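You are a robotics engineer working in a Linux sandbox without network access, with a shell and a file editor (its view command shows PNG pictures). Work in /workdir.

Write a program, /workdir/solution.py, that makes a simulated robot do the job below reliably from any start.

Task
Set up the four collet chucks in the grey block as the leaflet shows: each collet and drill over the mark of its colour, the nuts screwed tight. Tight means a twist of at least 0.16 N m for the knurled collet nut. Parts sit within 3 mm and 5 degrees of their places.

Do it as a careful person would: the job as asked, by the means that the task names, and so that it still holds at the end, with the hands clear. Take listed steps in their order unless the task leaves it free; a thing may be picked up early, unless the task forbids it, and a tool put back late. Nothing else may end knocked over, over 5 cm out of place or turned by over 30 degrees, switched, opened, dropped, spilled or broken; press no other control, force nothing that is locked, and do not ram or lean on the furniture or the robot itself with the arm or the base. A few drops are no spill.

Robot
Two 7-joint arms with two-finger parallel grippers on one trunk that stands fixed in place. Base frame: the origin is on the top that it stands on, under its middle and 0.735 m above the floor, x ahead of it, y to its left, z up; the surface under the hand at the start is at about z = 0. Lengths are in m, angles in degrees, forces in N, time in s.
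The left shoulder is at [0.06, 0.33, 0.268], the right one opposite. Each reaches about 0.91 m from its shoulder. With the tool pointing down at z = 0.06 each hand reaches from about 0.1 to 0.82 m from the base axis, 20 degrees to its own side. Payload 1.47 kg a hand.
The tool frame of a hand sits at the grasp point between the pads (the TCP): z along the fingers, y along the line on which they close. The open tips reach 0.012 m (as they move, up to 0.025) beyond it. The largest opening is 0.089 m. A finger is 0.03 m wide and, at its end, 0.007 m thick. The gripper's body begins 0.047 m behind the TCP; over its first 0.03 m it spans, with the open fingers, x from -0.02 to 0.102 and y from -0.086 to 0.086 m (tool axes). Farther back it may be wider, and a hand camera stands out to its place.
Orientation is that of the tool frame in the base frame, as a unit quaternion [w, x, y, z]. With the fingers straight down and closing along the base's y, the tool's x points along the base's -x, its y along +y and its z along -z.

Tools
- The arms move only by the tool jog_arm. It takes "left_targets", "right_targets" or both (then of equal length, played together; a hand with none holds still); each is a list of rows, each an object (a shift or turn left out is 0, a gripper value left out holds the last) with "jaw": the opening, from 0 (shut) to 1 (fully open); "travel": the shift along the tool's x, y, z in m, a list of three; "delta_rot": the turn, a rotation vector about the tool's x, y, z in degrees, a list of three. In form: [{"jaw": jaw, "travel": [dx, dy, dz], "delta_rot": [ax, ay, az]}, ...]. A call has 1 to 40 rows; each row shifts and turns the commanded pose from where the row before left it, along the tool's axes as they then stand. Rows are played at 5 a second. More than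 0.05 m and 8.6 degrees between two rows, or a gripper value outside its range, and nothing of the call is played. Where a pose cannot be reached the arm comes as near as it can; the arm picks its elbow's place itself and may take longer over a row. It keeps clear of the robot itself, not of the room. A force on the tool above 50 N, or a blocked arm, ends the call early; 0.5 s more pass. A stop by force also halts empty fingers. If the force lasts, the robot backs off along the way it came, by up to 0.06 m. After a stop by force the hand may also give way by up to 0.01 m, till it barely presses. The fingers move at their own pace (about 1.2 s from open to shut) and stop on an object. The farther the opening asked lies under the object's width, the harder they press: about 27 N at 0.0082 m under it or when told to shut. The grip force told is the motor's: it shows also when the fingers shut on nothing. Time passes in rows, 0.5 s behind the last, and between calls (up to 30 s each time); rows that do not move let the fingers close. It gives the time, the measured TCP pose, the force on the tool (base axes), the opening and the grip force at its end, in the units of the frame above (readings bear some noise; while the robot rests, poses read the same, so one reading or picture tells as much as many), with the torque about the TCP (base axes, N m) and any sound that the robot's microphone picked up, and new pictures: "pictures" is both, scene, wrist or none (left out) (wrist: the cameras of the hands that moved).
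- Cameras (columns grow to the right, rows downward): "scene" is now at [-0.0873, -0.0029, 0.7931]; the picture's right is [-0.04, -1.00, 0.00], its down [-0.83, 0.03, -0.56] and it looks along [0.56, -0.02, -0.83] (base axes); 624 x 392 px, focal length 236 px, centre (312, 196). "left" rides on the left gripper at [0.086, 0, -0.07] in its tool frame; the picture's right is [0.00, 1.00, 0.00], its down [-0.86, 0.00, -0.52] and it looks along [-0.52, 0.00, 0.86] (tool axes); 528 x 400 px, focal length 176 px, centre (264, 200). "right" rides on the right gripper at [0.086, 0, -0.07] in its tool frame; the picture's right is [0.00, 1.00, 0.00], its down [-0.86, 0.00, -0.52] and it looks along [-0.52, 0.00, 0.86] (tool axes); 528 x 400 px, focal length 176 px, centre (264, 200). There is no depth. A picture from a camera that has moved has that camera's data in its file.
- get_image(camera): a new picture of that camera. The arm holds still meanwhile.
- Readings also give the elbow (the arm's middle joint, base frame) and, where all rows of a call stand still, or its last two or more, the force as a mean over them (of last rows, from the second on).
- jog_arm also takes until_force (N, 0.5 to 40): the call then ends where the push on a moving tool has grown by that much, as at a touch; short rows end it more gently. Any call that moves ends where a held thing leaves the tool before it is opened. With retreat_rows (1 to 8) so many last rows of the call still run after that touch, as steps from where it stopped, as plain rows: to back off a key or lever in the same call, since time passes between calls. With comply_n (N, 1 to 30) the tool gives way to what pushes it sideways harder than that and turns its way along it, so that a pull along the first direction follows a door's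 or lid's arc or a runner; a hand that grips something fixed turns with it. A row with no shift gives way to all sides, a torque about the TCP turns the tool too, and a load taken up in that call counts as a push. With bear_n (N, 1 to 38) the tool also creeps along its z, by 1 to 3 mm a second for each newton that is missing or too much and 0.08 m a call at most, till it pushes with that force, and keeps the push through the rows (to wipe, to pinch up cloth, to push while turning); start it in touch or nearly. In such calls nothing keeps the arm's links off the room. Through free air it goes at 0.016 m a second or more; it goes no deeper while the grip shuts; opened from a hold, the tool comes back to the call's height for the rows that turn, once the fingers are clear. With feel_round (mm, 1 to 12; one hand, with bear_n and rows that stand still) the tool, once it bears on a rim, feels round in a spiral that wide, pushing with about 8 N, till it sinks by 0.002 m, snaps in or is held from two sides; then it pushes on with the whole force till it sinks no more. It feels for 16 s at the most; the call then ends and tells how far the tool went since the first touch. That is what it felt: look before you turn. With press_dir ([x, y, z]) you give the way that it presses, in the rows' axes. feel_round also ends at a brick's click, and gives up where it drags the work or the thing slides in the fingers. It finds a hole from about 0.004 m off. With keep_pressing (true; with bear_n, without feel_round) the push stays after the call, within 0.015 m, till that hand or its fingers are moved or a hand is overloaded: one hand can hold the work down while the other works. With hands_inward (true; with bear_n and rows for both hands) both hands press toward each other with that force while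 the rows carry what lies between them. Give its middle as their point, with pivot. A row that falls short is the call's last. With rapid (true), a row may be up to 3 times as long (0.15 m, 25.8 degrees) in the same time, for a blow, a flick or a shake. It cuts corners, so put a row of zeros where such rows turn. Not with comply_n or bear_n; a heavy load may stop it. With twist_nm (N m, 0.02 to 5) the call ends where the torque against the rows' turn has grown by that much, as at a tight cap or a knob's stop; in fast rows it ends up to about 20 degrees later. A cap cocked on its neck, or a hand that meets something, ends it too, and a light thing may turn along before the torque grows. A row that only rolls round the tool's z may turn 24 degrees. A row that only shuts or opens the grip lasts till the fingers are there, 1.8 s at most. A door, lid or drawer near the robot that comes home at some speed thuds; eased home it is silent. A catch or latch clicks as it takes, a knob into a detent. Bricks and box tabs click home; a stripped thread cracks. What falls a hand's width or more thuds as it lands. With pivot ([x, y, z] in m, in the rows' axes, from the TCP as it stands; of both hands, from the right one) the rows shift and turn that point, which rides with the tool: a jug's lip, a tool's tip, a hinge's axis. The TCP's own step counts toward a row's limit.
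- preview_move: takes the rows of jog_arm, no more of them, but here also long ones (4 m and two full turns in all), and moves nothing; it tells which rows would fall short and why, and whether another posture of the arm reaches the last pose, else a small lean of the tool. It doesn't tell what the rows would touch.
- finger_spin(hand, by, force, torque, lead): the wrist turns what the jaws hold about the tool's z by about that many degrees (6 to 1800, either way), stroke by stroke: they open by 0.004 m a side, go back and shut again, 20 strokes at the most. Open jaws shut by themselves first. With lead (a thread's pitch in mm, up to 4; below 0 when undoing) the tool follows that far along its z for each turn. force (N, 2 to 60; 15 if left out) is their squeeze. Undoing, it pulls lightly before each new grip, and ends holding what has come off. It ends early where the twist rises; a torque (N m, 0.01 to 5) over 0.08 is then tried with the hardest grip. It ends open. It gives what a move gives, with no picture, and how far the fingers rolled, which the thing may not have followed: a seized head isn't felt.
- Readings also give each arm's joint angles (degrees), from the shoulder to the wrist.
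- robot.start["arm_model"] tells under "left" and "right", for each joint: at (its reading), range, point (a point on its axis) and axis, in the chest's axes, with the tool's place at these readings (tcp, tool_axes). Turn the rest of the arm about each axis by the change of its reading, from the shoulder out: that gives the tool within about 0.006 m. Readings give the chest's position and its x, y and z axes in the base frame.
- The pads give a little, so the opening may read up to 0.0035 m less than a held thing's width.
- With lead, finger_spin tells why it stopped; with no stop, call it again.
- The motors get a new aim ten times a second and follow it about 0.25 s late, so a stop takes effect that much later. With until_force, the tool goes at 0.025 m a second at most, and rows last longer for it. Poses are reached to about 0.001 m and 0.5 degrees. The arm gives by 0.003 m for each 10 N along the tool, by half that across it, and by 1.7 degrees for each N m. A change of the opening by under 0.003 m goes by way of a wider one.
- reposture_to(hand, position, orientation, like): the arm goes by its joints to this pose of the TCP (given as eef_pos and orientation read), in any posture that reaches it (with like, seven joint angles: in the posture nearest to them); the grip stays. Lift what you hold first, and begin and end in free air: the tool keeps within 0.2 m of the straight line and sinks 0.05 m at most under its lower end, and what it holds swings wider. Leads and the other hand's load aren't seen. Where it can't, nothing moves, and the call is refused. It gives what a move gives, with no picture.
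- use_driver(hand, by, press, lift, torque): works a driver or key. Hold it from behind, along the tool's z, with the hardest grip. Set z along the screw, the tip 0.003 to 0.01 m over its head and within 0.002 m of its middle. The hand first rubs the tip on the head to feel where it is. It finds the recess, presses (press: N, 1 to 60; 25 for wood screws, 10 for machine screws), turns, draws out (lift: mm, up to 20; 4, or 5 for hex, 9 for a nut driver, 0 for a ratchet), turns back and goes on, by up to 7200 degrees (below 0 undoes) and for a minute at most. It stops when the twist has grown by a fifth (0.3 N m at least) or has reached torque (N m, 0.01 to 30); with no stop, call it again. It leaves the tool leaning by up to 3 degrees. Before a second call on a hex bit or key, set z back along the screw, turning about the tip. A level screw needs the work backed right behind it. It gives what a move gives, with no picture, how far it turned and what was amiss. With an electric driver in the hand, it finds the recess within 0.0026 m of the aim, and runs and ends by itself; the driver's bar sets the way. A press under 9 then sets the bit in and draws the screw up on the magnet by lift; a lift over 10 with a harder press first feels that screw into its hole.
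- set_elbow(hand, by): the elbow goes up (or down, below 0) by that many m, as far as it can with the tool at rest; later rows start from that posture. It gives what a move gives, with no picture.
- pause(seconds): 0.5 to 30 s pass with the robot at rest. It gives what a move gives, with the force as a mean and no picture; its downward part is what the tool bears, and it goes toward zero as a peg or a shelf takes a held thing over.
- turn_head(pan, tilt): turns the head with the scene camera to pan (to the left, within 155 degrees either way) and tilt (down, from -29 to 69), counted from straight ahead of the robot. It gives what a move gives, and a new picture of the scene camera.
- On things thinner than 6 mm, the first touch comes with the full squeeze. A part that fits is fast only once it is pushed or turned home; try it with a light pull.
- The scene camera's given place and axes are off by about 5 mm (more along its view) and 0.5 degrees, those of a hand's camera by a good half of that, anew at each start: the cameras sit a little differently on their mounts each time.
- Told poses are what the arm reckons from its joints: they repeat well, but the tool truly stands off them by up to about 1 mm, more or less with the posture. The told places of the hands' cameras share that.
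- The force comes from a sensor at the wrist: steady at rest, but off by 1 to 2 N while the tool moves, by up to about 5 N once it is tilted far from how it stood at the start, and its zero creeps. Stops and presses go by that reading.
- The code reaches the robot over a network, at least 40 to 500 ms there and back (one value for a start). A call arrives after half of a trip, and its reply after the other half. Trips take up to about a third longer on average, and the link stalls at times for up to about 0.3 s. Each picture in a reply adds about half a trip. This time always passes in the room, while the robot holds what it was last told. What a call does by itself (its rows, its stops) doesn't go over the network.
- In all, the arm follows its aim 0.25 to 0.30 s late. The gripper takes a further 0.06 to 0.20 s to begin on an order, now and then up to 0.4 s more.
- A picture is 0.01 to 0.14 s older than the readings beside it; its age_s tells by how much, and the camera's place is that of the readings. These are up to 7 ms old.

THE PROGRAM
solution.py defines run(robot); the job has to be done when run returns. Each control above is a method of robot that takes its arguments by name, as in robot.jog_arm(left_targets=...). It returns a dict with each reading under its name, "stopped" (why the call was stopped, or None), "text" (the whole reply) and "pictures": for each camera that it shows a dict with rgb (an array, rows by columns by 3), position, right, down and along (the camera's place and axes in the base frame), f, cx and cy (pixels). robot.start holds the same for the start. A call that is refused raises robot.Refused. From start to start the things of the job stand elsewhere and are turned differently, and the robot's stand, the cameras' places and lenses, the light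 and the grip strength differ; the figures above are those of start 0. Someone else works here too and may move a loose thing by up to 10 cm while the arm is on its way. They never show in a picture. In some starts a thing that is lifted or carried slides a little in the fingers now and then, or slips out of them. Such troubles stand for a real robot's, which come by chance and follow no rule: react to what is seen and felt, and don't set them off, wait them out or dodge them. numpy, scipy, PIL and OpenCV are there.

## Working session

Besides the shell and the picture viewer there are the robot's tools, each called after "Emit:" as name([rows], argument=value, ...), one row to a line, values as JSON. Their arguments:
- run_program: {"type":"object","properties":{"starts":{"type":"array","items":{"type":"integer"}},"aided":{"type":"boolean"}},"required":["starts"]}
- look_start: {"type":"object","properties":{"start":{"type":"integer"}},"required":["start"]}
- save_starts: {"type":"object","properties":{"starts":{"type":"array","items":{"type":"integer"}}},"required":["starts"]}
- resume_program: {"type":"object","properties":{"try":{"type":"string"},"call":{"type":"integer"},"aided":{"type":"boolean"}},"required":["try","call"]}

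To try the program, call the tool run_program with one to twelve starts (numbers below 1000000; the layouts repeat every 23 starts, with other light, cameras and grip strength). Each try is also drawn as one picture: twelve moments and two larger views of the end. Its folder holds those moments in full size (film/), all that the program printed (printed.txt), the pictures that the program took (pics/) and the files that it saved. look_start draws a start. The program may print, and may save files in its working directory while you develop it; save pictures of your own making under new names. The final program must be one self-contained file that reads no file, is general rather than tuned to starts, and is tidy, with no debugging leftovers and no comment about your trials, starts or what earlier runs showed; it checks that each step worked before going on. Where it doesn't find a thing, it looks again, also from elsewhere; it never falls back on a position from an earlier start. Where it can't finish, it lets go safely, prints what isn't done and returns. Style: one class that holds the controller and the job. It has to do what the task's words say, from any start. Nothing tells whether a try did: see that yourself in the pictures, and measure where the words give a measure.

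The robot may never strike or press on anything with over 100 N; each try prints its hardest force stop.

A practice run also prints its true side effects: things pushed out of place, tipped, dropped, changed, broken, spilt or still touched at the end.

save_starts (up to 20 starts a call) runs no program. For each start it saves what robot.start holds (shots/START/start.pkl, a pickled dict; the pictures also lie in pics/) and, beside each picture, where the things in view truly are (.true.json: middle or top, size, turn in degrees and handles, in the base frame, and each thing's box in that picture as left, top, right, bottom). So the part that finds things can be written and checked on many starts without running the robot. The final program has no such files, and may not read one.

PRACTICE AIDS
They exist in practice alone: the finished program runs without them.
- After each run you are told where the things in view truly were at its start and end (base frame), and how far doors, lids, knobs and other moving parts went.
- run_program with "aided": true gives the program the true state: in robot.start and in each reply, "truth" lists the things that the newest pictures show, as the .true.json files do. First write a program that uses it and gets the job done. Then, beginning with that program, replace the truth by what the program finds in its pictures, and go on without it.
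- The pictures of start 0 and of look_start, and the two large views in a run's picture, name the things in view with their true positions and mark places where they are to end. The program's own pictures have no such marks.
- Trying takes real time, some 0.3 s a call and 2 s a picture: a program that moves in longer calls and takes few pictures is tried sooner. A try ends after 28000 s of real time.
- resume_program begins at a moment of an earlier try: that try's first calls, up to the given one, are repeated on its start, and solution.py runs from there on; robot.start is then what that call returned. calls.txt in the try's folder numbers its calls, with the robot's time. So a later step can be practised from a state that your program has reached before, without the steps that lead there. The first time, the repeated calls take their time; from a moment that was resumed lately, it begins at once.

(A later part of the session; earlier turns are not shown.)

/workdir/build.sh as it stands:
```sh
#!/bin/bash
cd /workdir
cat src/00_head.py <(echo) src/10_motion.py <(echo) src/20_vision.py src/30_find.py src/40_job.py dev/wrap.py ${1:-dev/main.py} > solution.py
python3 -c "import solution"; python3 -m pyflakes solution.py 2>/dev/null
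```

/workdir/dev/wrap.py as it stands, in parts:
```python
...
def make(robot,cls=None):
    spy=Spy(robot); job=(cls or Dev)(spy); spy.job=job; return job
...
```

Emit:
run_program(starts=[1012,1013,1014,1015,1016,1017,1018,1019,1020,1021,1022,1023])

```text
start 1012: the program ran to its end; ended at 1545 s after 782 calls; force stops 0; side effects: none; picture: runs/030_start1012/film.png
truly, at the start (base frame, m): collet chuck middle [0.496, -0.284, 0.048], turned -176.0 degrees; six millimetre collet middle [0.476, 0.22, 0.018], turned 105.0 degrees; six millimetre drill middle [0.377, 0.282, 0.05], turned 116.0 degrees; collet chuck middle [0.462, -0.207, 0.048], turned 134.0 degrees; eight millimetre collet middle [0.539, 0.255, 0.018], turned 128.0 degrees; eight millimetre drill middle [0.343, 0.351, 0.053], turned 116.0 degrees; collet chuck middle [0.422, -0.316, 0.048], turned -146.0 degrees; ten millimetre collet middle [0.537, 0.426, 0.018], turned 56.0 degrees; ten millimetre drill middle [0.394, 0.248, 0.056], turned 116.0 degrees; collet chuck middle [0.389, -0.24, 0.048], turned 79.0 degrees; twelve millimetre collet middle [0.536, 0.309, 0.018], turned 114.0 degrees; twelve millimetre drill middle [0.36, 0.317, 0.059], turned 116.0 degrees; knurled collet nut middle [0.538, -0.102, 0.012], turned 16.0 degrees; knurled collet nut middle [0.482, -0.032, 0.012], turned 26.0 degrees; knurled collet nut middle [0.543, 0.04, 0.012], turned -29.0 degrees; knurled collet nut middle [0.556, 0.148, 0.012], turned 22.0 degrees
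truly, at the end (base frame, m): collet chuck middle [0.41, 0.003, 0.049], turned -92.0 degrees; six millimetre collet middle [0.41, -0.072, 0.088], turned 103.0 degrees; six millimetre drill middle [0.409, -0.072, 0.115], turned 134.0 degrees; collet chuck middle [0.41, 0.152, 0.049], turned 88.0 degrees; eight millimetre collet middle [0.41, 0.003, 0.088], turned 158.0 degrees; eight millimetre drill middle [0.409, 0.003, 0.118], turned 143.0 degrees; collet chuck middle [0.41, -0.072, 0.049], turned -92.0 degrees; ten millimetre collet middle [0.41, 0.078, 0.088], turned 76.0 degrees; ten millimetre drill middle [0.409, 0.078, 0.121], turned 126.0 degrees; collet chuck middle [0.41, 0.078, 0.049], turned 88.0 degrees; twelve millimetre collet middle [0.41, 0.152, 0.088], turned 134.0 degrees; twelve millimetre drill middle [0.41, 0.152, 0.124], turned 125.0 degrees; knurled collet nut middle [0.41, -0.072, 0.094], turned 5.0 degrees; knurled collet nut middle [0.41, 0.003, 0.094], turned 12.0 degrees; knurled collet nut middle [0.41, 0.078, 0.094], turned -99.0 degrees; knurled collet nut middle [0.41, 0.152, 0.094], turned 31.0 degrees
The chuck for the yellow mark: stopped in row 1 (right hand): the held thing left the tool; the commanded pose is now the measured one
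The collet for the blue mark: stopped in row 1 (left hand): the held thing left the tool; the commanded pose is now the measured one
All four chucks are set up and their nuts are tight.

start 1013: the program ran to its end; ended at 1495 s after 835 calls; force stops 0; side effects: none; picture: runs/030_start1013/film.png
truly, at the start (base frame, m): collet chuck middle [0.493, -0.28, 0.048], turned 127.0 degrees; six millimetre collet middle [0.56, 0.243, 0.018], turned 80.0 degrees; six millimetre drill middle [0.341, 0.365, 0.05], turned 106.0 degrees; collet chuck middle [0.539, -0.21, 0.048], turned 77.0 degrees; eight millimetre collet middle [0.469, 0.41, 0.018], turned 91.0 degrees; eight millimetre drill middle [0.32, 0.438, 0.053], turned 106.0 degrees; collet chuck middle [0.426, -0.236, 0.048], turned 157.0 degrees; ten millimetre collet middle [0.546, 0.303, 0.018], turned 107.0 degrees; ten millimetre drill middle [0.351, 0.329, 0.056], turned 106.0 degrees; collet chuck middle [0.472, -0.166, 0.048], turned 22.0 degrees; twelve millimetre collet middle [0.37, 0.207, 0.018], turned 71.0 degrees; twelve millimetre drill middle [0.33, 0.402, 0.059], turned 106.0 degrees; knurled collet nut middle [0.484, -0.076, 0.012], turned 13.0 degrees; knurled collet nut middle [0.467, 0.012, 0.012], turned 23.0 degrees; knurled collet nut middle [0.549, 0.048, 0.012], turned -16.0 degrees; knurled collet nut middle [0.532, 0.121, 0.012], turned 34.0 degrees
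truly, at the end (base frame, m): collet chuck middle [0.41, -0.072, 0.049], turned 88.0 degrees; six millimetre collet middle [0.409, -0.072, 0.088], turned 88.0 degrees; six millimetre drill middle [0.409, -0.072, 0.115], turned 144.0 degrees; collet chuck middle [0.41, 0.078, 0.049], turned 88.0 degrees; eight millimetre collet middle [0.41, 0.003, 0.088], turned 105.0 degrees; eight millimetre drill middle [0.41, 0.003, 0.118], turned -85.0 degrees; collet chuck middle [0.41, 0.003, 0.049], turned 88.0 degrees; ten millimetre collet middle [0.41, 0.077, 0.088], turned 115.0 degrees; ten millimetre drill middle [0.41, 0.078, 0.121], turned 105.0 degrees; collet chuck middle [0.41, 0.153, 0.049], turned 89.0 degrees; twelve millimetre collet middle [0.41, 0.153, 0.088], turned -44.0 degrees; twelve millimetre drill middle [0.409, 0.153, 0.124], turned 114.0 degrees; knurled collet nut middle [0.41, -0.072, 0.094], turned -9.0 degrees; knurled collet nut middle [0.41, 0.003, 0.094], turned 21.0 degrees; knurled collet nut middle [0.41, 0.078, 0.094], turned -86.0 degrees; knurled collet nut middle [0.41, 0.153, 0.094], turned 43.0 degrees
The drill for the yellow mark: stopped in row 19 (left hand): the held thing left the tool; the commanded pose is now the measured one
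The drill for the yellow mark: it is no longer where it was seen
The drill for the yellow mark: stopped in row 11 (left hand): the held thing left the tool; the commanded pose is now the measured one
All four chucks are set up and their nuts are tight.

start 1014: the program ran to its end; ended at 1261 s after 733 calls; force stops 0; side effects: none; picture: runs/030_start1014/film.png
truly, at the start (base frame, m): collet chuck middle [0.448, -0.313, 0.048], turned 155.0 degrees; six millimetre collet middle [0.461, 0.225, 0.018], turned 120.0 degrees; six millimetre drill middle [0.299, 0.341, 0.05], turned 101.0 degrees; collet chuck middle [0.455, -0.229, 0.048], turned 105.0 degrees; eight millimetre collet middle [0.489, 0.34, 0.018], turned 74.0 degrees; eight millimetre drill middle [0.284, 0.415, 0.053], turned 101.0 degrees; collet chuck middle [0.368, -0.306, 0.048], turned -175.0 degrees; ten millimetre collet middle [0.554, 0.374, 0.018], turned 71.0 degrees; ten millimetre drill middle [0.306, 0.304, 0.056], turned 101.0 degrees; collet chuck middle [0.375, -0.223, 0.048], turned 50.0 degrees; twelve millimetre collet middle [0.526, 0.29, 0.018], turned 81.0 degrees; twelve millimetre drill middle [0.291, 0.378, 0.059], turned 101.0 degrees; knurled collet nut middle [0.518, -0.071, 0.012], turned 6.0 degrees; knurled collet nut middle [0.527, -0.007, 0.012], turned 10.0 degrees; knurled collet nut middle [0.488, 0.082, 0.012], turned 3.0 degrees; knurled collet nut middle [0.537, 0.184, 0.012], turned -28.0 degrees
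truly, at the end (base frame, m): collet chuck middle [0.41, -0.072, 0.049], turned 88.0 degrees; six millimetre collet middle [0.41, -0.072, 0.088], turned 103.0 degrees; six millimetre drill middle [0.41, -0.072, 0.115], turned 168.0 degrees; collet chuck middle [0.41, 0.077, 0.049], turned 88.0 degrees; eight millimetre collet middle [0.41, 0.002, 0.088], turned 82.0 degrees; eight millimetre drill middle [0.409, 0.002, 0.118], turned 60.0 degrees; collet chuck middle [0.41, 0.002, 0.049], turned -92.0 degrees; ten millimetre collet middle [0.41, 0.077, 0.088], turned 76.0 degrees; ten millimetre drill middle [0.409, 0.077, 0.121], turned 109.0 degrees; collet chuck middle [0.41, 0.153, 0.049], turned 88.0 degrees; twelve millimetre collet middle [0.41, 0.153, 0.088], turned 90.0 degrees; twelve millimetre drill middle [0.409, 0.153, 0.124], turned 109.0 degrees; knurled collet nut middle [0.41, -0.072, 0.094], turned -5.0 degrees; knurled collet nut middle [0.41, 0.002, 0.094], turned -61.0 degrees; knurled collet nut middle [0.41, 0.077, 0.094], turned 13.0 degrees; knurled collet nut middle [0.41, 0.153, 0.094], turned -19.0 degrees
All four chucks are set up and their nuts are tight.

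start 1015: the program ran to its end; ended at 2101 s after 1226 calls; force stops 0; side effects: none; picture: runs/030_start1015/film.png
truly, at the start (base frame, m): collet chuck middle [0.507, -0.275, 0.048], turned 150.0 degrees; six millimetre collet middle [0.563, 0.285, 0.018], turned 82.0 degrees; six millimetre drill middle [0.373, 0.365, 0.05], turned 97.0 degrees; collet chuck middle [0.522, -0.192, 0.048], turned 100.0 degrees; eight millimetre collet middle [0.51, 0.325, 0.018], turned 86.0 degrees; eight millimetre drill middle [0.364, 0.44, 0.053], turned 97.0 degrees; collet chuck middle [0.428, -0.26, 0.048], turned 180.0 degrees; ten millimetre collet middle [0.468, 0.342, 0.018], turned 92.0 degrees; ten millimetre drill middle [0.378, 0.327, 0.056], turned 97.0 degrees; collet chuck middle [0.443, -0.178, 0.048], turned 45.0 degrees; twelve millimetre collet middle [0.44, 0.27, 0.018], turned 63.0 degrees; twelve millimetre drill middle [0.368, 0.403, 0.059], turned 97.0 degrees; knurled collet nut middle [0.549, -0.096, 0.012], turned -32.0 degrees; knurled collet nut middle [0.541, -0.005, 0.012], turned 8.0 degrees; knurled collet nut middle [0.471, 0.158, 0.012], turned 5.0 degrees; knurled collet nut middle [0.555, 0.106, 0.012], turned -39.0 degrees
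truly, at the end (base frame, m): collet chuck middle [0.41, -0.072, 0.049], turned 88.0 degrees; six millimetre collet middle [0.409, -0.072, 0.088], turned 92.0 degrees; six millimetre drill middle [0.41, -0.072, 0.115], turned 137.0 degrees; collet chuck middle [0.41, 0.077, 0.049], turned 88.0 degrees; eight millimetre collet middle [0.41, 0.002, 0.088], turned 95.0 degrees; eight millimetre drill middle [0.41, 0.002, 0.118], turned 132.0 degrees; collet chuck middle [0.41, 0.002, 0.049], turned 88.0 degrees; ten millimetre collet middle [0.41, 0.077, 0.088], turned 108.0 degrees; ten millimetre drill middle [0.411, 0.077, 0.121], turned 108.0 degrees; collet chuck middle [0.41, 0.152, 0.049], turned 88.0 degrees; twelve millimetre collet middle [0.41, 0.152, 0.088], turned 75.0 degrees; twelve millimetre drill middle [0.409, 0.152, 0.124], turned 106.0 degrees; knurled collet nut middle [0.41, 0.077, 0.094], turned -55.0 degrees; knurled collet nut middle [0.41, -0.072, 0.094], turned 77.0 degrees; knurled collet nut middle [0.41, 0.152, 0.094], turned 4.0 degrees; knurled collet nut middle [0.41, 0.002, 0.094], turned -126.0 degrees
The collet for the yellow mark: it is no longer where it was seen
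The nut for the green mark: stopped in row 10 (left hand): the held thing left the tool; the commanded pose is now the measured one
The nut for the green mark: it did not go into its seat
The nut for the green mark: it did not go into its seat
The nut for the green mark: it did not go into its seat
The nut for the yellow mark: it did not go into its seat
The nut for the yellow mark: stopped in row 10 (left hand): the held thing left the tool; the commanded pose is now the measured one
All four chucks are set up and their nuts are tight.

start 1016: the program ran to its end; ended at 1501 s after 948 calls; force stops 0; side effects: none; picture: runs/030_start1016/film.png
truly, at the start (base frame, m): collet chuck middle [0.49, -0.284, 0.048], turned 160.0 degrees; six millimetre collet middle [0.563, 0.228, 0.018], turned 80.0 degrees; six millimetre drill middle [0.364, 0.339, 0.05], turned 112.0 degrees; collet chuck middle [0.49, -0.2, 0.048], turned 110.0 degrees; eight millimetre collet middle [0.459, 0.354, 0.018], turned 97.0 degrees; eight millimetre drill middle [0.336, 0.409, 0.053], turned 112.0 degrees; collet chuck middle [0.41, -0.285, 0.048], turned -170.0 degrees; ten millimetre collet middle [0.531, 0.392, 0.018], turned 114.0 degrees; ten millimetre drill middle [0.379, 0.303, 0.056], turned 112.0 degrees; collet chuck middle [0.41, -0.201, 0.048], turned 55.0 degrees; twelve millimetre collet middle [0.393, 0.227, 0.018], turned 106.0 degrees; twelve millimetre drill middle [0.35, 0.374, 0.059], turned 112.0 degrees; knurled collet nut middle [0.489, -0.101, 0.012], turned -19.0 degrees; knurled collet nut middle [0.511, -0.019, 0.012], turned 26.0 degrees; knurled collet nut middle [0.524, 0.057, 0.012], turned 0.0 degrees; knurled collet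 nut middle [0.466, 0.216, 0.012], turned -15.0 degrees
truly, at the end (base frame, m): collet chuck middle [0.41, 0.003, 0.049], turned 88.0 degrees; six millimetre collet middle [0.409, -0.072, 0.088], turned 88.0 degrees; six millimetre drill middle [0.409, -0.072, 0.115], turned 132.0 degrees; collet chuck middle [0.41, 0.152, 0.049], turned 88.0 degrees; eight millimetre collet middle [0.41, 0.003, 0.088], turned 104.0 degrees; eight millimetre drill middle [0.41, 0.003, 0.118], turned 139.0 degrees; collet chuck middle [0.41, -0.072, 0.049], turned -92.0 degrees; ten millimetre collet middle [0.41, 0.077, 0.088], turned 124.0 degrees; ten millimetre drill middle [0.409, 0.077, 0.121], turned 120.0 degrees; collet chuck middle [0.41, 0.078, 0.049], turned 88.0 degrees; twelve millimetre collet middle [0.41, 0.152, 0.088], turned 13.0 degrees; twelve millimetre drill middle [0.409, 0.152, 0.124], turned 121.0 degrees; knurled collet nut middle [0.41, 0.152, 0.094], turned -40.0 degrees; knurled collet nut middle [0.41, -0.072, 0.094], turned 93.0 degrees; knurled collet nut middle [0.41, 0.003, 0.094], turned -73.0 degrees; knurled collet nut middle [0.41, 0.078, 0.094], turned -27.0 degrees
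The collet for the blue mark: stopped in row 7 (left hand): the held thing left the tool; the commanded pose is now the measured one
The collet for the blue mark: it is no longer where it was seen
The collet for the blue mark: it is no longer where it was seen
The collet for the blue mark: it is no longer where it was seen
The collet for the blue mark: it is no longer where it was seen
The collet for the blue mark: it is no longer where it was seen
The collet for the blue mark: it is no longer where it was seen
The collet for the blue mark: it is no longer where it was seen
The collet for the blue mark: it is no longer where it was seen
The collet for the blue mark: it is no longer where it was seen
The collet for the blue mark: it is no longer where it was seen
The collet for the blue mark: it is no longer where it was seen
All four chucks are set up and their nuts are tight.

start 1017: the program ran to its end; ended at 1273 s after 748 calls; force stops 0; side effects: none; picture: runs/030_start1017/film.png
truly, at the start (base frame, m): collet chuck middle [0.5, -0.249, 0.048], turned -177.0 degrees; six millimetre collet middle [0.557, 0.207, 0.018], turned 110.0 degrees; six millimetre drill middle [0.345, 0.374, 0.05], turned 61.0 degrees; collet chuck middle [0.468, -0.172, 0.048], turned 133.0 degrees; eight millimetre collet middle [0.472, 0.377, 0.018], turned 70.0 degrees; eight millimetre drill middle [0.382, 0.441, 0.053], turned 61.0 degrees; collet chuck middle [0.427, -0.28, 0.048], turned -147.0 degrees; ten millimetre collet middle [0.522, 0.383, 0.018], turned 89.0 degrees; ten millimetre drill middle [0.327, 0.341, 0.056], turned 61.0 degrees; collet chuck middle [0.394, -0.203, 0.048], turned 78.0 degrees; twelve millimetre collet middle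 [0.381, 0.218, 0.018], turned 76.0 degrees; twelve millimetre drill middle [0.363, 0.407, 0.059], turned 61.0 degrees; knurled collet nut middle [0.553, -0.093, 0.012], turned -4.0 degrees; knurled collet nut middle [0.487, -0.057, 0.012], turned 9.0 degrees; knurled collet nut middle [0.546, 0.008, 0.012], turned 13.0 degrees; knurled collet nut middle [0.478, 0.207, 0.012], turned -12.0 degrees
truly, at the end (base frame, m): collet chuck middle [0.41, 0.002, 0.049], turned -92.0 degrees; six millimetre collet middle [0.409, -0.072, 0.088], turned 119.0 degrees; six millimetre drill middle [0.409, -0.072, 0.115], turned 40.0 degrees; collet chuck middle [0.41, 0.153, 0.049], turned 88.0 degrees; eight millimetre collet middle [0.41, 0.002, 0.088], turned 73.0 degrees; eight millimetre drill middle [0.409, 0.002, 0.118], turned 40.0 degrees; collet chuck middle [0.41, -0.072, 0.049], turned -92.0 degrees; ten millimetre collet middle [0.41, 0.077, 0.088], turned 99.0 degrees; ten millimetre drill middle [0.41, 0.077, 0.121], turned 69.0 degrees; collet chuck middle [0.41, 0.077, 0.049], turned 88.0 degrees; twelve millimetre collet middle [0.41, 0.153, 0.088], turned -20.0 degrees; twelve millimetre drill middle [0.41, 0.153, 0.124], turned 68.0 degrees; knurled collet nut middle [0.41, -0.072, 0.094], turned 65.0 degrees; knurled collet nut middle [0.41, 0.002, 0.094], turned -2.0 degrees; knurled collet nut middle [0.41, 0.077, 0.094], turned -58.0 degrees; knurled collet nut middle [0.41, 0.153, 0.094], turned -7.0 degrees
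The nut for the blue mark: it is no longer where it was seen
The nut for the yellow mark: stopped in row 2 (right hand): the held thing left the tool; the commanded pose is now the measured one
All four chucks are set up and their nuts are tight.

start 1018: the program ran to its end; ended at 1238 s after 727 calls; force stops 0; side effects: none; picture: runs/030_start1018/film.png
truly, at the start (base frame, m): collet chuck middle [0.402, -0.358, 0.048], turned 128.0 degrees; six millimetre collet middle [0.569, 0.262, 0.018], turned 114.0 degrees; six millimetre drill middle [0.282, 0.352, 0.05], turned 78.0 degrees; collet chuck middle [0.446, -0.287, 0.048], turned 78.0 degrees; eight millimetre collet middle [0.488, 0.389, 0.018], turned 107.0 degrees; eight millimetre drill middle [0.297, 0.427, 0.053], turned 78.0 degrees; collet chuck middle [0.334, -0.316, 0.048], turned 158.0 degrees; ten millimetre collet middle [0.419, 0.44, 0.018], turned 119.0 degrees; ten millimetre drill middle [0.274, 0.315, 0.056], turned 78.0 degrees; collet chuck middle [0.378, -0.245, 0.048], turned 23.0 degrees; twelve millimetre collet middle [0.468, 0.336, 0.018], turned 108.0 degrees; twelve millimetre drill middle [0.29, 0.389, 0.059], turned 78.0 degrees; knurled collet nut middle [0.526, -0.114, 0.012], turned 18.0 degrees; knurled collet nut middle [0.505, -0.033, 0.012], turned 14.0 degrees; knurled collet nut middle [0.549, 0.092, 0.012], turned 10.0 degrees; knurled collet nut middle [0.427, 0.243, 0.012], turned -8.0 degrees
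truly, at the end (base frame, m): collet chuck middle [0.41, -0.073, 0.049], turned 88.0 degrees; six millimetre collet middle [0.41, -0.072, 0.088], turned 121.0 degrees; six millimetre drill middle [0.41, -0.072, 0.115], turned 73.0 degrees; collet chuck middle [0.41, 0.077, 0.049], turned 88.0 degrees; eight millimetre collet middle [0.411, 0.002, 0.088], turned 122.0 degrees; eight millimetre drill middle [0.328, 0.055, 0.004], turned -1.0 degrees; collet chuck middle [0.41, 0.002, 0.049], turned 90.0 degrees; ten millimetre collet middle [0.41, 0.077, 0.088], turned 137.0 degrees; ten millimetre drill middle [0.41, 0.077, 0.121], turned 86.0 degrees; collet chuck middle [0.41, 0.152, 0.049], turned 88.0 degrees; twelve millimetre collet middle [0.409, 0.152, 0.088], turned 116.0 degrees; twelve millimetre drill middle [0.409, 0.153, 0.124], turned 86.0 degrees; knurled collet nut middle [0.526, -0.114, 0.012], turned 18.0 degrees; knurled collet nut middle [0.41, -0.073, 0.094], turned 73.0 degrees; knurled collet nut middle [0.41, 0.077, 0.094], turned -61.0 degrees; knurled collet nut middle [0.41, 0.152, 0.094], turned -41.0 degrees
The collet for the red mark: it is no longer where it was seen
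The drill for the red mark: it is no longer where it was seen
The drill for the red mark: it is no longer where it was seen
The drill for the red mark: it is no longer where it was seen
The drill for the red mark: it is no longer where it was seen
The drill for the yellow mark: it does not sit in its seat
The drill for the yellow mark: there is no room to take it
The drill for the yellow mark: there is no room to take it
The drill for the yellow mark: there is no room to take it
The drill for the yellow mark: there is no room to take it
The drill for the yellow mark: there is no room to take it
The drill for the yellow mark: there is no room to take it
Not done: the drill at the yellow mark is not set; the nut at the yellow mark is not set; the nut at the yellow mark is not tight.

start 1019: the program ran to its end; ended at 1339 s after 719 calls; force stops 0; side effects: none; picture: runs/030_start1019/film.png
truly, at the start (base frame, m): collet chuck middle [0.433, -0.406, 0.048], turned -166.0 degrees; six millimetre collet middle [0.541, 0.094, 0.018], turned 95.0 degrees; six millimetre drill middle [0.371, 0.187, 0.05], turned 89.0 degrees; collet chuck middle [0.386, -0.337, 0.048], turned 144.0 degrees; eight millimetre collet middle [0.499, 0.149, 0.018], turned 101.0 degrees; eight millimetre drill middle [0.373, 0.263, 0.053], turned 89.0 degrees; collet chuck middle [0.366, -0.451, 0.048], turned -136.0 degrees; ten millimetre collet middle [0.507, 0.221, 0.018], turned 66.0 degrees; ten millimetre drill middle [0.37, 0.149, 0.056], turned 89.0 degrees; collet chuck middle [0.319, -0.381, 0.048], turned 89.0 degrees; twelve millimetre collet middle [0.434, 0.232, 0.018], turned 77.0 degrees; twelve millimetre drill middle [0.372, 0.225, 0.059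], turned 89.0 degrees; knurled collet nut middle [0.531, -0.201, 0.012], turned 28.0 degrees; knurled collet nut middle [0.467, -0.085, 0.012], turned 22.0 degrees; knurled collet nut middle [0.552, -0.108, 0.012], turned 19.0 degrees; knurled collet nut middle [0.502, 0.002, 0.012], turned 28.0 degrees
truly, at the end (base frame, m): collet chuck middle [0.41, -0.098, 0.049], turned -92.0 degrees; six millimetre collet middle [0.41, -0.172, 0.088], turned 104.0 degrees; six millimetre drill middle [0.41, -0.172, 0.115], turned 138.0 degrees; collet chuck middle [0.41, 0.052, 0.049], turned 88.0 degrees; eight millimetre collet middle [0.41, -0.098, 0.088], turned 106.0 degrees; eight millimetre drill middle [0.409, -0.098, 0.118], turned 137.0 degrees; collet chuck middle [0.41, -0.173, 0.049], turned -92.0 degrees; ten millimetre collet middle [0.41, -0.023, 0.088], turned 73.0 degrees; ten millimetre drill middle [0.409, -0.023, 0.121], turned 99.0 degrees; collet chuck middle [0.41, -0.023, 0.049], turned 88.0 degrees; twelve millimetre collet middle [0.409, 0.052, 0.088], turned 85.0 degrees; twelve millimetre drill middle [0.409, 0.052, 0.124], turned 97.0 degrees; knurled collet nut middle [0.41, -0.173, 0.094], turned 15.0 degrees; knurled collet nut middle [0.41, -0.023, 0.094], turned 20.0 degrees; knurled collet nut middle [0.41, -0.098, 0.094], turned 12.0 degrees; knurled collet nut middle [0.41, 0.052, 0.094], turned 76.0 degrees
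All four chucks are set up and their nuts are tight.

start 1020: the program ran to its end; ended at 1544 s after 776 calls; force stops 0; side effects: none; picture: runs/030_start1020/film.png
truly, at the start (base frame, m): collet chuck middle [0.542, -0.267, 0.048], turned 168.0 degrees; six millimetre collet middle [0.549, 0.306, 0.018], turned 67.0 degrees; six millimetre drill middle [0.253, 0.342, 0.05], turned 71.0 degrees; collet chuck middle [0.53, -0.184, 0.048], turned 118.0 degrees; eight millimetre collet middle [0.419, 0.363, 0.018], turned 52.0 degrees; eight millimetre drill middle [0.278, 0.414, 0.053], turned 71.0 degrees; collet chuck middle [0.463, -0.279, 0.048], turned -162.0 degrees; ten millimetre collet middle [0.441, 0.413, 0.018], turned 108.0 degrees; ten millimetre drill middle [0.24, 0.306, 0.056], turned 71.0 degrees; collet chuck middle [0.451, -0.196, 0.048], turned 63.0 degrees; twelve millimetre collet middle [0.431, 0.294, 0.018], turned 64.0 degrees; twelve millimetre drill middle [0.265, 0.378, 0.059], turned 71.0 degrees; knurled collet nut middle [0.542, -0.092, 0.012], turned -14.0 degrees; knurled collet nut middle [0.471, 0.007, 0.012], turned -26.0 degrees; knurled collet nut middle [0.544, 0.037, 0.012], turned -28.0 degrees; knurled collet nut middle [0.557, 0.116, 0.012], turned -10.0 degrees
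truly, at the end (base frame, m): collet chuck middle [0.41, 0.003, 0.049], turned 88.0 degrees; six millimetre collet middle [0.41, -0.072, 0.088], turned 73.0 degrees; six millimetre drill middle [0.409, -0.072, 0.115], turned 79.0 degrees; collet chuck middle [0.41, 0.152, 0.049], turned 88.0 degrees; eight millimetre collet middle [0.41, 0.003, 0.088], turned 45.0 degrees; eight millimetre drill middle [0.41, 0.003, 0.118], turned 62.0 degrees; collet chuck middle [0.41, -0.072, 0.049], turned -92.0 degrees; ten millimetre collet middle [0.409, 0.078, 0.088], turned 118.0 degrees; ten millimetre drill middle [0.409, 0.078, 0.121], turned 71.0 degrees; collet chuck middle [0.41, 0.078, 0.049], turned 88.0 degrees; twelve millimetre collet middle [0.41, 0.152, 0.088], turned 75.0 degrees; twelve millimetre drill middle [0.41, 0.152, 0.124], turned 79.0 degrees; knurled collet nut middle [0.41, -0.072, 0.094], turned 55.0 degrees; knurled collet nut middle [0.41, 0.003, 0.094], turned -27.0 degrees; knurled collet nut middle [0.41, 0.078, 0.094], turned -101.0 degrees; knurled collet nut middle [0.41, 0.152, 0.094], turned -2.0 degrees
The drill for the red mark: it is no longer where it was seen
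The drill for the red mark: it is no longer where it was seen
The drill for the red mark: it is no longer where it was seen
The drill for the red mark: it is no longer where it was seen
All four chucks are set up and their nuts are tight.

start 1021: the program ran to its end; ended at 1459 s after 783 calls; force stops 0; side effects: none; picture: runs/030_start1021/film.png
truly, at the start (base frame, m): collet chuck middle [0.45, -0.371, 0.048], turned -169.0 degrees; six millimetre collet middle [0.566, 0.156, 0.018], turned 66.0 degrees; six millimetre drill middle [0.357, 0.194, 0.05], turned 84.0 degrees; collet chuck middle [0.408, -0.298, 0.048], turned 141.0 degrees; eight millimetre collet middle [0.432, 0.324, 0.018], turned 100.0 degrees; eight millimetre drill middle [0.365, 0.27, 0.053], turned 84.0 degrees; collet chuck middle [0.382, -0.411, 0.048], turned -139.0 degrees; ten millimetre collet middle [0.498, 0.334, 0.018], turned 110.0 degrees; ten millimetre drill middle [0.353, 0.157, 0.056], turned 84.0 degrees; collet chuck middle [0.339, -0.339, 0.048], turned 86.0 degrees; twelve millimetre collet middle [0.512, 0.11, 0.018], turned 54.0 degrees; twelve millimetre drill middle [0.361, 0.232, 0.059], turned 84.0 degrees; knurled collet nut middle [0.536, -0.172, 0.012], turned -20.0 degrees; knurled collet nut middle [0.467, -0.157, 0.012], turned -11.0 degrees; knurled collet nut middle [0.532, -0.076, 0.012], turned -28.0 degrees; knurled collet nut middle [0.512, 0.012, 0.012], turned -8.0 degrees
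truly, at the end (base frame, m): collet chuck middle [0.41, -0.098, 0.049], turned -92.0 degrees; six millimetre collet middle [0.41, -0.172, 0.088], turned 74.0 degrees; six millimetre drill middle [0.41, -0.172, 0.115], turned 134.0 degrees; collet chuck middle [0.41, 0.053, 0.049], turned 88.0 degrees; eight millimetre collet middle [0.41, -0.097, 0.088], turned 104.0 degrees; eight millimetre drill middle [0.41, -0.097, 0.118], turned 141.0 degrees; collet chuck middle [0.41, -0.172, 0.049], turned 88.0 degrees; ten millimetre collet middle [0.41, -0.023, 0.088], turned 119.0 degrees; ten millimetre drill middle [0.41, -0.023, 0.121], turned 93.0 degrees; collet chuck middle [0.41, -0.023, 0.049], turned 88.0 degrees; twelve millimetre collet middle [0.41, 0.053, 0.088], turned 63.0 degrees; twelve millimetre drill middle [0.41, 0.053, 0.124], turned 99.0 degrees; knurled collet nut middle [0.41, -0.172, 0.094], turned -32.0 degrees; knurled collet nut middle [0.41, -0.098, 0.094], turned -15.0 degrees; knurled collet nut middle [0.41, -0.023, 0.094], turned -38.0 degrees; knurled collet nut middle [0.41, 0.053, 0.094], turned 49.0 degrees
The chuck for the red mark: stopped in row 12 (right hand): the held thing left the tool; the commanded pose is now the measured one
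The drill for the red mark: it is no longer where it was seen
All four chucks are set up and their nuts are tight.

start 1022: the program ran to its end; ended at 1305 s after 722 calls; force stops 0; side effects: none; picture: runs/030_start1022/film.png
truly, at the start (base frame, m): collet chuck middle [0.473, -0.323, 0.048], turned -175.0 degrees; six millimetre collet middle [0.523, 0.217, 0.018], turned 98.0 degrees; six millimetre drill middle [0.325, 0.3, 0.05], turned 86.0 degrees; collet chuck middle [0.437, -0.246, 0.048], turned 135.0 degrees; eight millimetre collet middle [0.49, 0.365, 0.018], turned 68.0 degrees; eight millimetre drill middle [0.331, 0.376, 0.053], turned 86.0 degrees; collet chuck middle [0.4, -0.356, 0.048], turned -145.0 degrees; ten millimetre collet middle [0.434, 0.411, 0.018], turned 83.0 degrees; ten millimetre drill middle [0.322, 0.262, 0.056], turned 86.0 degrees; collet chuck middle [0.365, -0.28, 0.048], turned 80.0 degrees; twelve millimetre collet middle [0.525, 0.264, 0.018], turned 113.0 degrees; twelve millimetre drill middle [0.328, 0.338, 0.059], turned 86.0 degrees; knurled collet nut middle [0.468, 0.032, 0.012], turned 9.0 degrees; knurled collet nut middle [0.547, 0.016, 0.012], turned 13.0 degrees; knurled collet nut middle [0.538, 0.083, 0.012], turned -23.0 degrees; knurled collet nut middle [0.483, 0.151, 0.012], turned 5.0 degrees
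truly, at the end (base frame, m): collet chuck middle [0.41, 0.003, 0.049], turned -92.0 degrees; six millimetre collet middle [0.41, -0.073, 0.088], turned 148.0 degrees; six millimetre drill middle [0.409, -0.073, 0.115], turned 144.0 degrees; collet chuck middle [0.41, 0.153, 0.049], turned 88.0 degrees; eight millimetre collet middle [0.41, 0.003, 0.088], turned 77.0 degrees; eight millimetre drill middle [0.409, 0.003, 0.118], turned 143.0 degrees; collet chuck middle [0.41, -0.072, 0.049], turned -92.0 degrees; ten millimetre collet middle [0.41, 0.077, 0.088], turned 90.0 degrees; ten millimetre drill middle [0.41, 0.077, 0.121], turned 94.0 degrees; collet chuck middle [0.41, 0.078, 0.049], turned 88.0 degrees; twelve millimetre collet middle [0.41, 0.152, 0.088], turned 120.0 degrees; twelve millimetre drill middle [0.41, 0.152, 0.124], turned 94.0 degrees; knurled collet nut middle [0.41, 0.003, 0.094], turned 8.0 degrees; knurled collet nut middle [0.41, -0.072, 0.094], turned -48.0 degrees; knurled collet nut middle [0.41, 0.078, 0.094], turned -95.0 degrees; knurled collet nut middle [0.41, 0.153, 0.094], turned 13.0 degrees
All four chucks are set up and their nuts are tight.

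start 1023: the program ran to its end; ended at 1211 s after 749 calls; force stops 0; side effects: none; picture: runs/030_start1023/film.png
truly, at the start (base frame, m): collet chuck middle [0.512, -0.258, 0.048], turned 172.0 degrees; six millimetre collet middle [0.529, 0.234, 0.018], turned 93.0 degrees; six millimetre drill middle [0.375, 0.298, 0.05], turned 97.0 degrees; collet chuck middle [0.495, -0.176, 0.048], turned 122.0 degrees; eight millimetre collet middle [0.443, 0.396, 0.018], turned 99.0 degrees; eight millimetre drill middle [0.366, 0.373, 0.053], turned 97.0 degrees; collet chuck middle [0.434, -0.274, 0.048], turned -158.0 degrees; ten millimetre collet middle [0.538, 0.314, 0.018], turned 54.0 degrees; ten millimetre drill middle [0.38, 0.26, 0.056], turned 97.0 degrees; collet chuck middle [0.417, -0.192, 0.048], turned 67.0 degrees; twelve millimetre collet middle [0.577, 0.165, 0.018], turned 82.0 degrees; twelve millimetre drill middle [0.371, 0.335, 0.059], turned 97.0 degrees; knurled collet nut middle [0.48, -0.09, 0.012], turned -16.0 degrees; knurled collet nut middle [0.487, -0.014, 0.012], turned -23.0 degrees; knurled collet nut middle [0.502, 0.078, 0.012], turned -4.0 degrees; knurled collet nut middle [0.511, 0.141, 0.012], turned -6.0 degrees
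truly, at the end (base frame, m): collet chuck middle [0.41, 0.002, 0.049], turned 88.0 degrees; six millimetre collet middle [0.41, -0.072, 0.088], turned 103.0 degrees; six millimetre drill middle [0.41, -0.073, 0.115], turned 133.0 degrees; collet chuck middle [0.41, 0.153, 0.049], turned 88.0 degrees; eight millimetre collet middle [0.41, 0.002, 0.088], turned 104.0 degrees; eight millimetre drill middle [0.41, 0.002, 0.118], turned 134.0 degrees; collet chuck middle [0.41, -0.073, 0.049], turned -92.0 degrees; ten millimetre collet middle [0.41, 0.078, 0.088], turned 63.0 degrees; ten millimetre drill middle [0.41, 0.078, 0.121], turned 105.0 degrees; collet chuck middle [0.41, 0.077, 0.049], turned 88.0 degrees; twelve millimetre collet middle [0.409, 0.153, 0.088], turned 90.0 degrees; twelve millimetre drill middle [0.409, 0.153, 0.124], turned 104.0 degrees; knurled collet nut middle [0.41, -0.073, 0.094], turned -28.0 degrees; knurled collet nut middle [0.41, 0.002, 0.094], turned -35.0 degrees; knurled collet nut middle [0.41, 0.077, 0.094], turned 4.0 degrees; knurled collet nut middle [0.41, 0.153, 0.094], turned -39.0 degrees
All four chucks are set up and their nuts are tight.
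```

```bash
cd /workdir && cp solution.py good_030.py && cat > dev/m_notight.py <<'E'
def run(robot):
    j=make(robot); j.tighten_all=lambda:None; j.run()
E
./build.sh dev/m_notight.py
```

```text
(no output)
```

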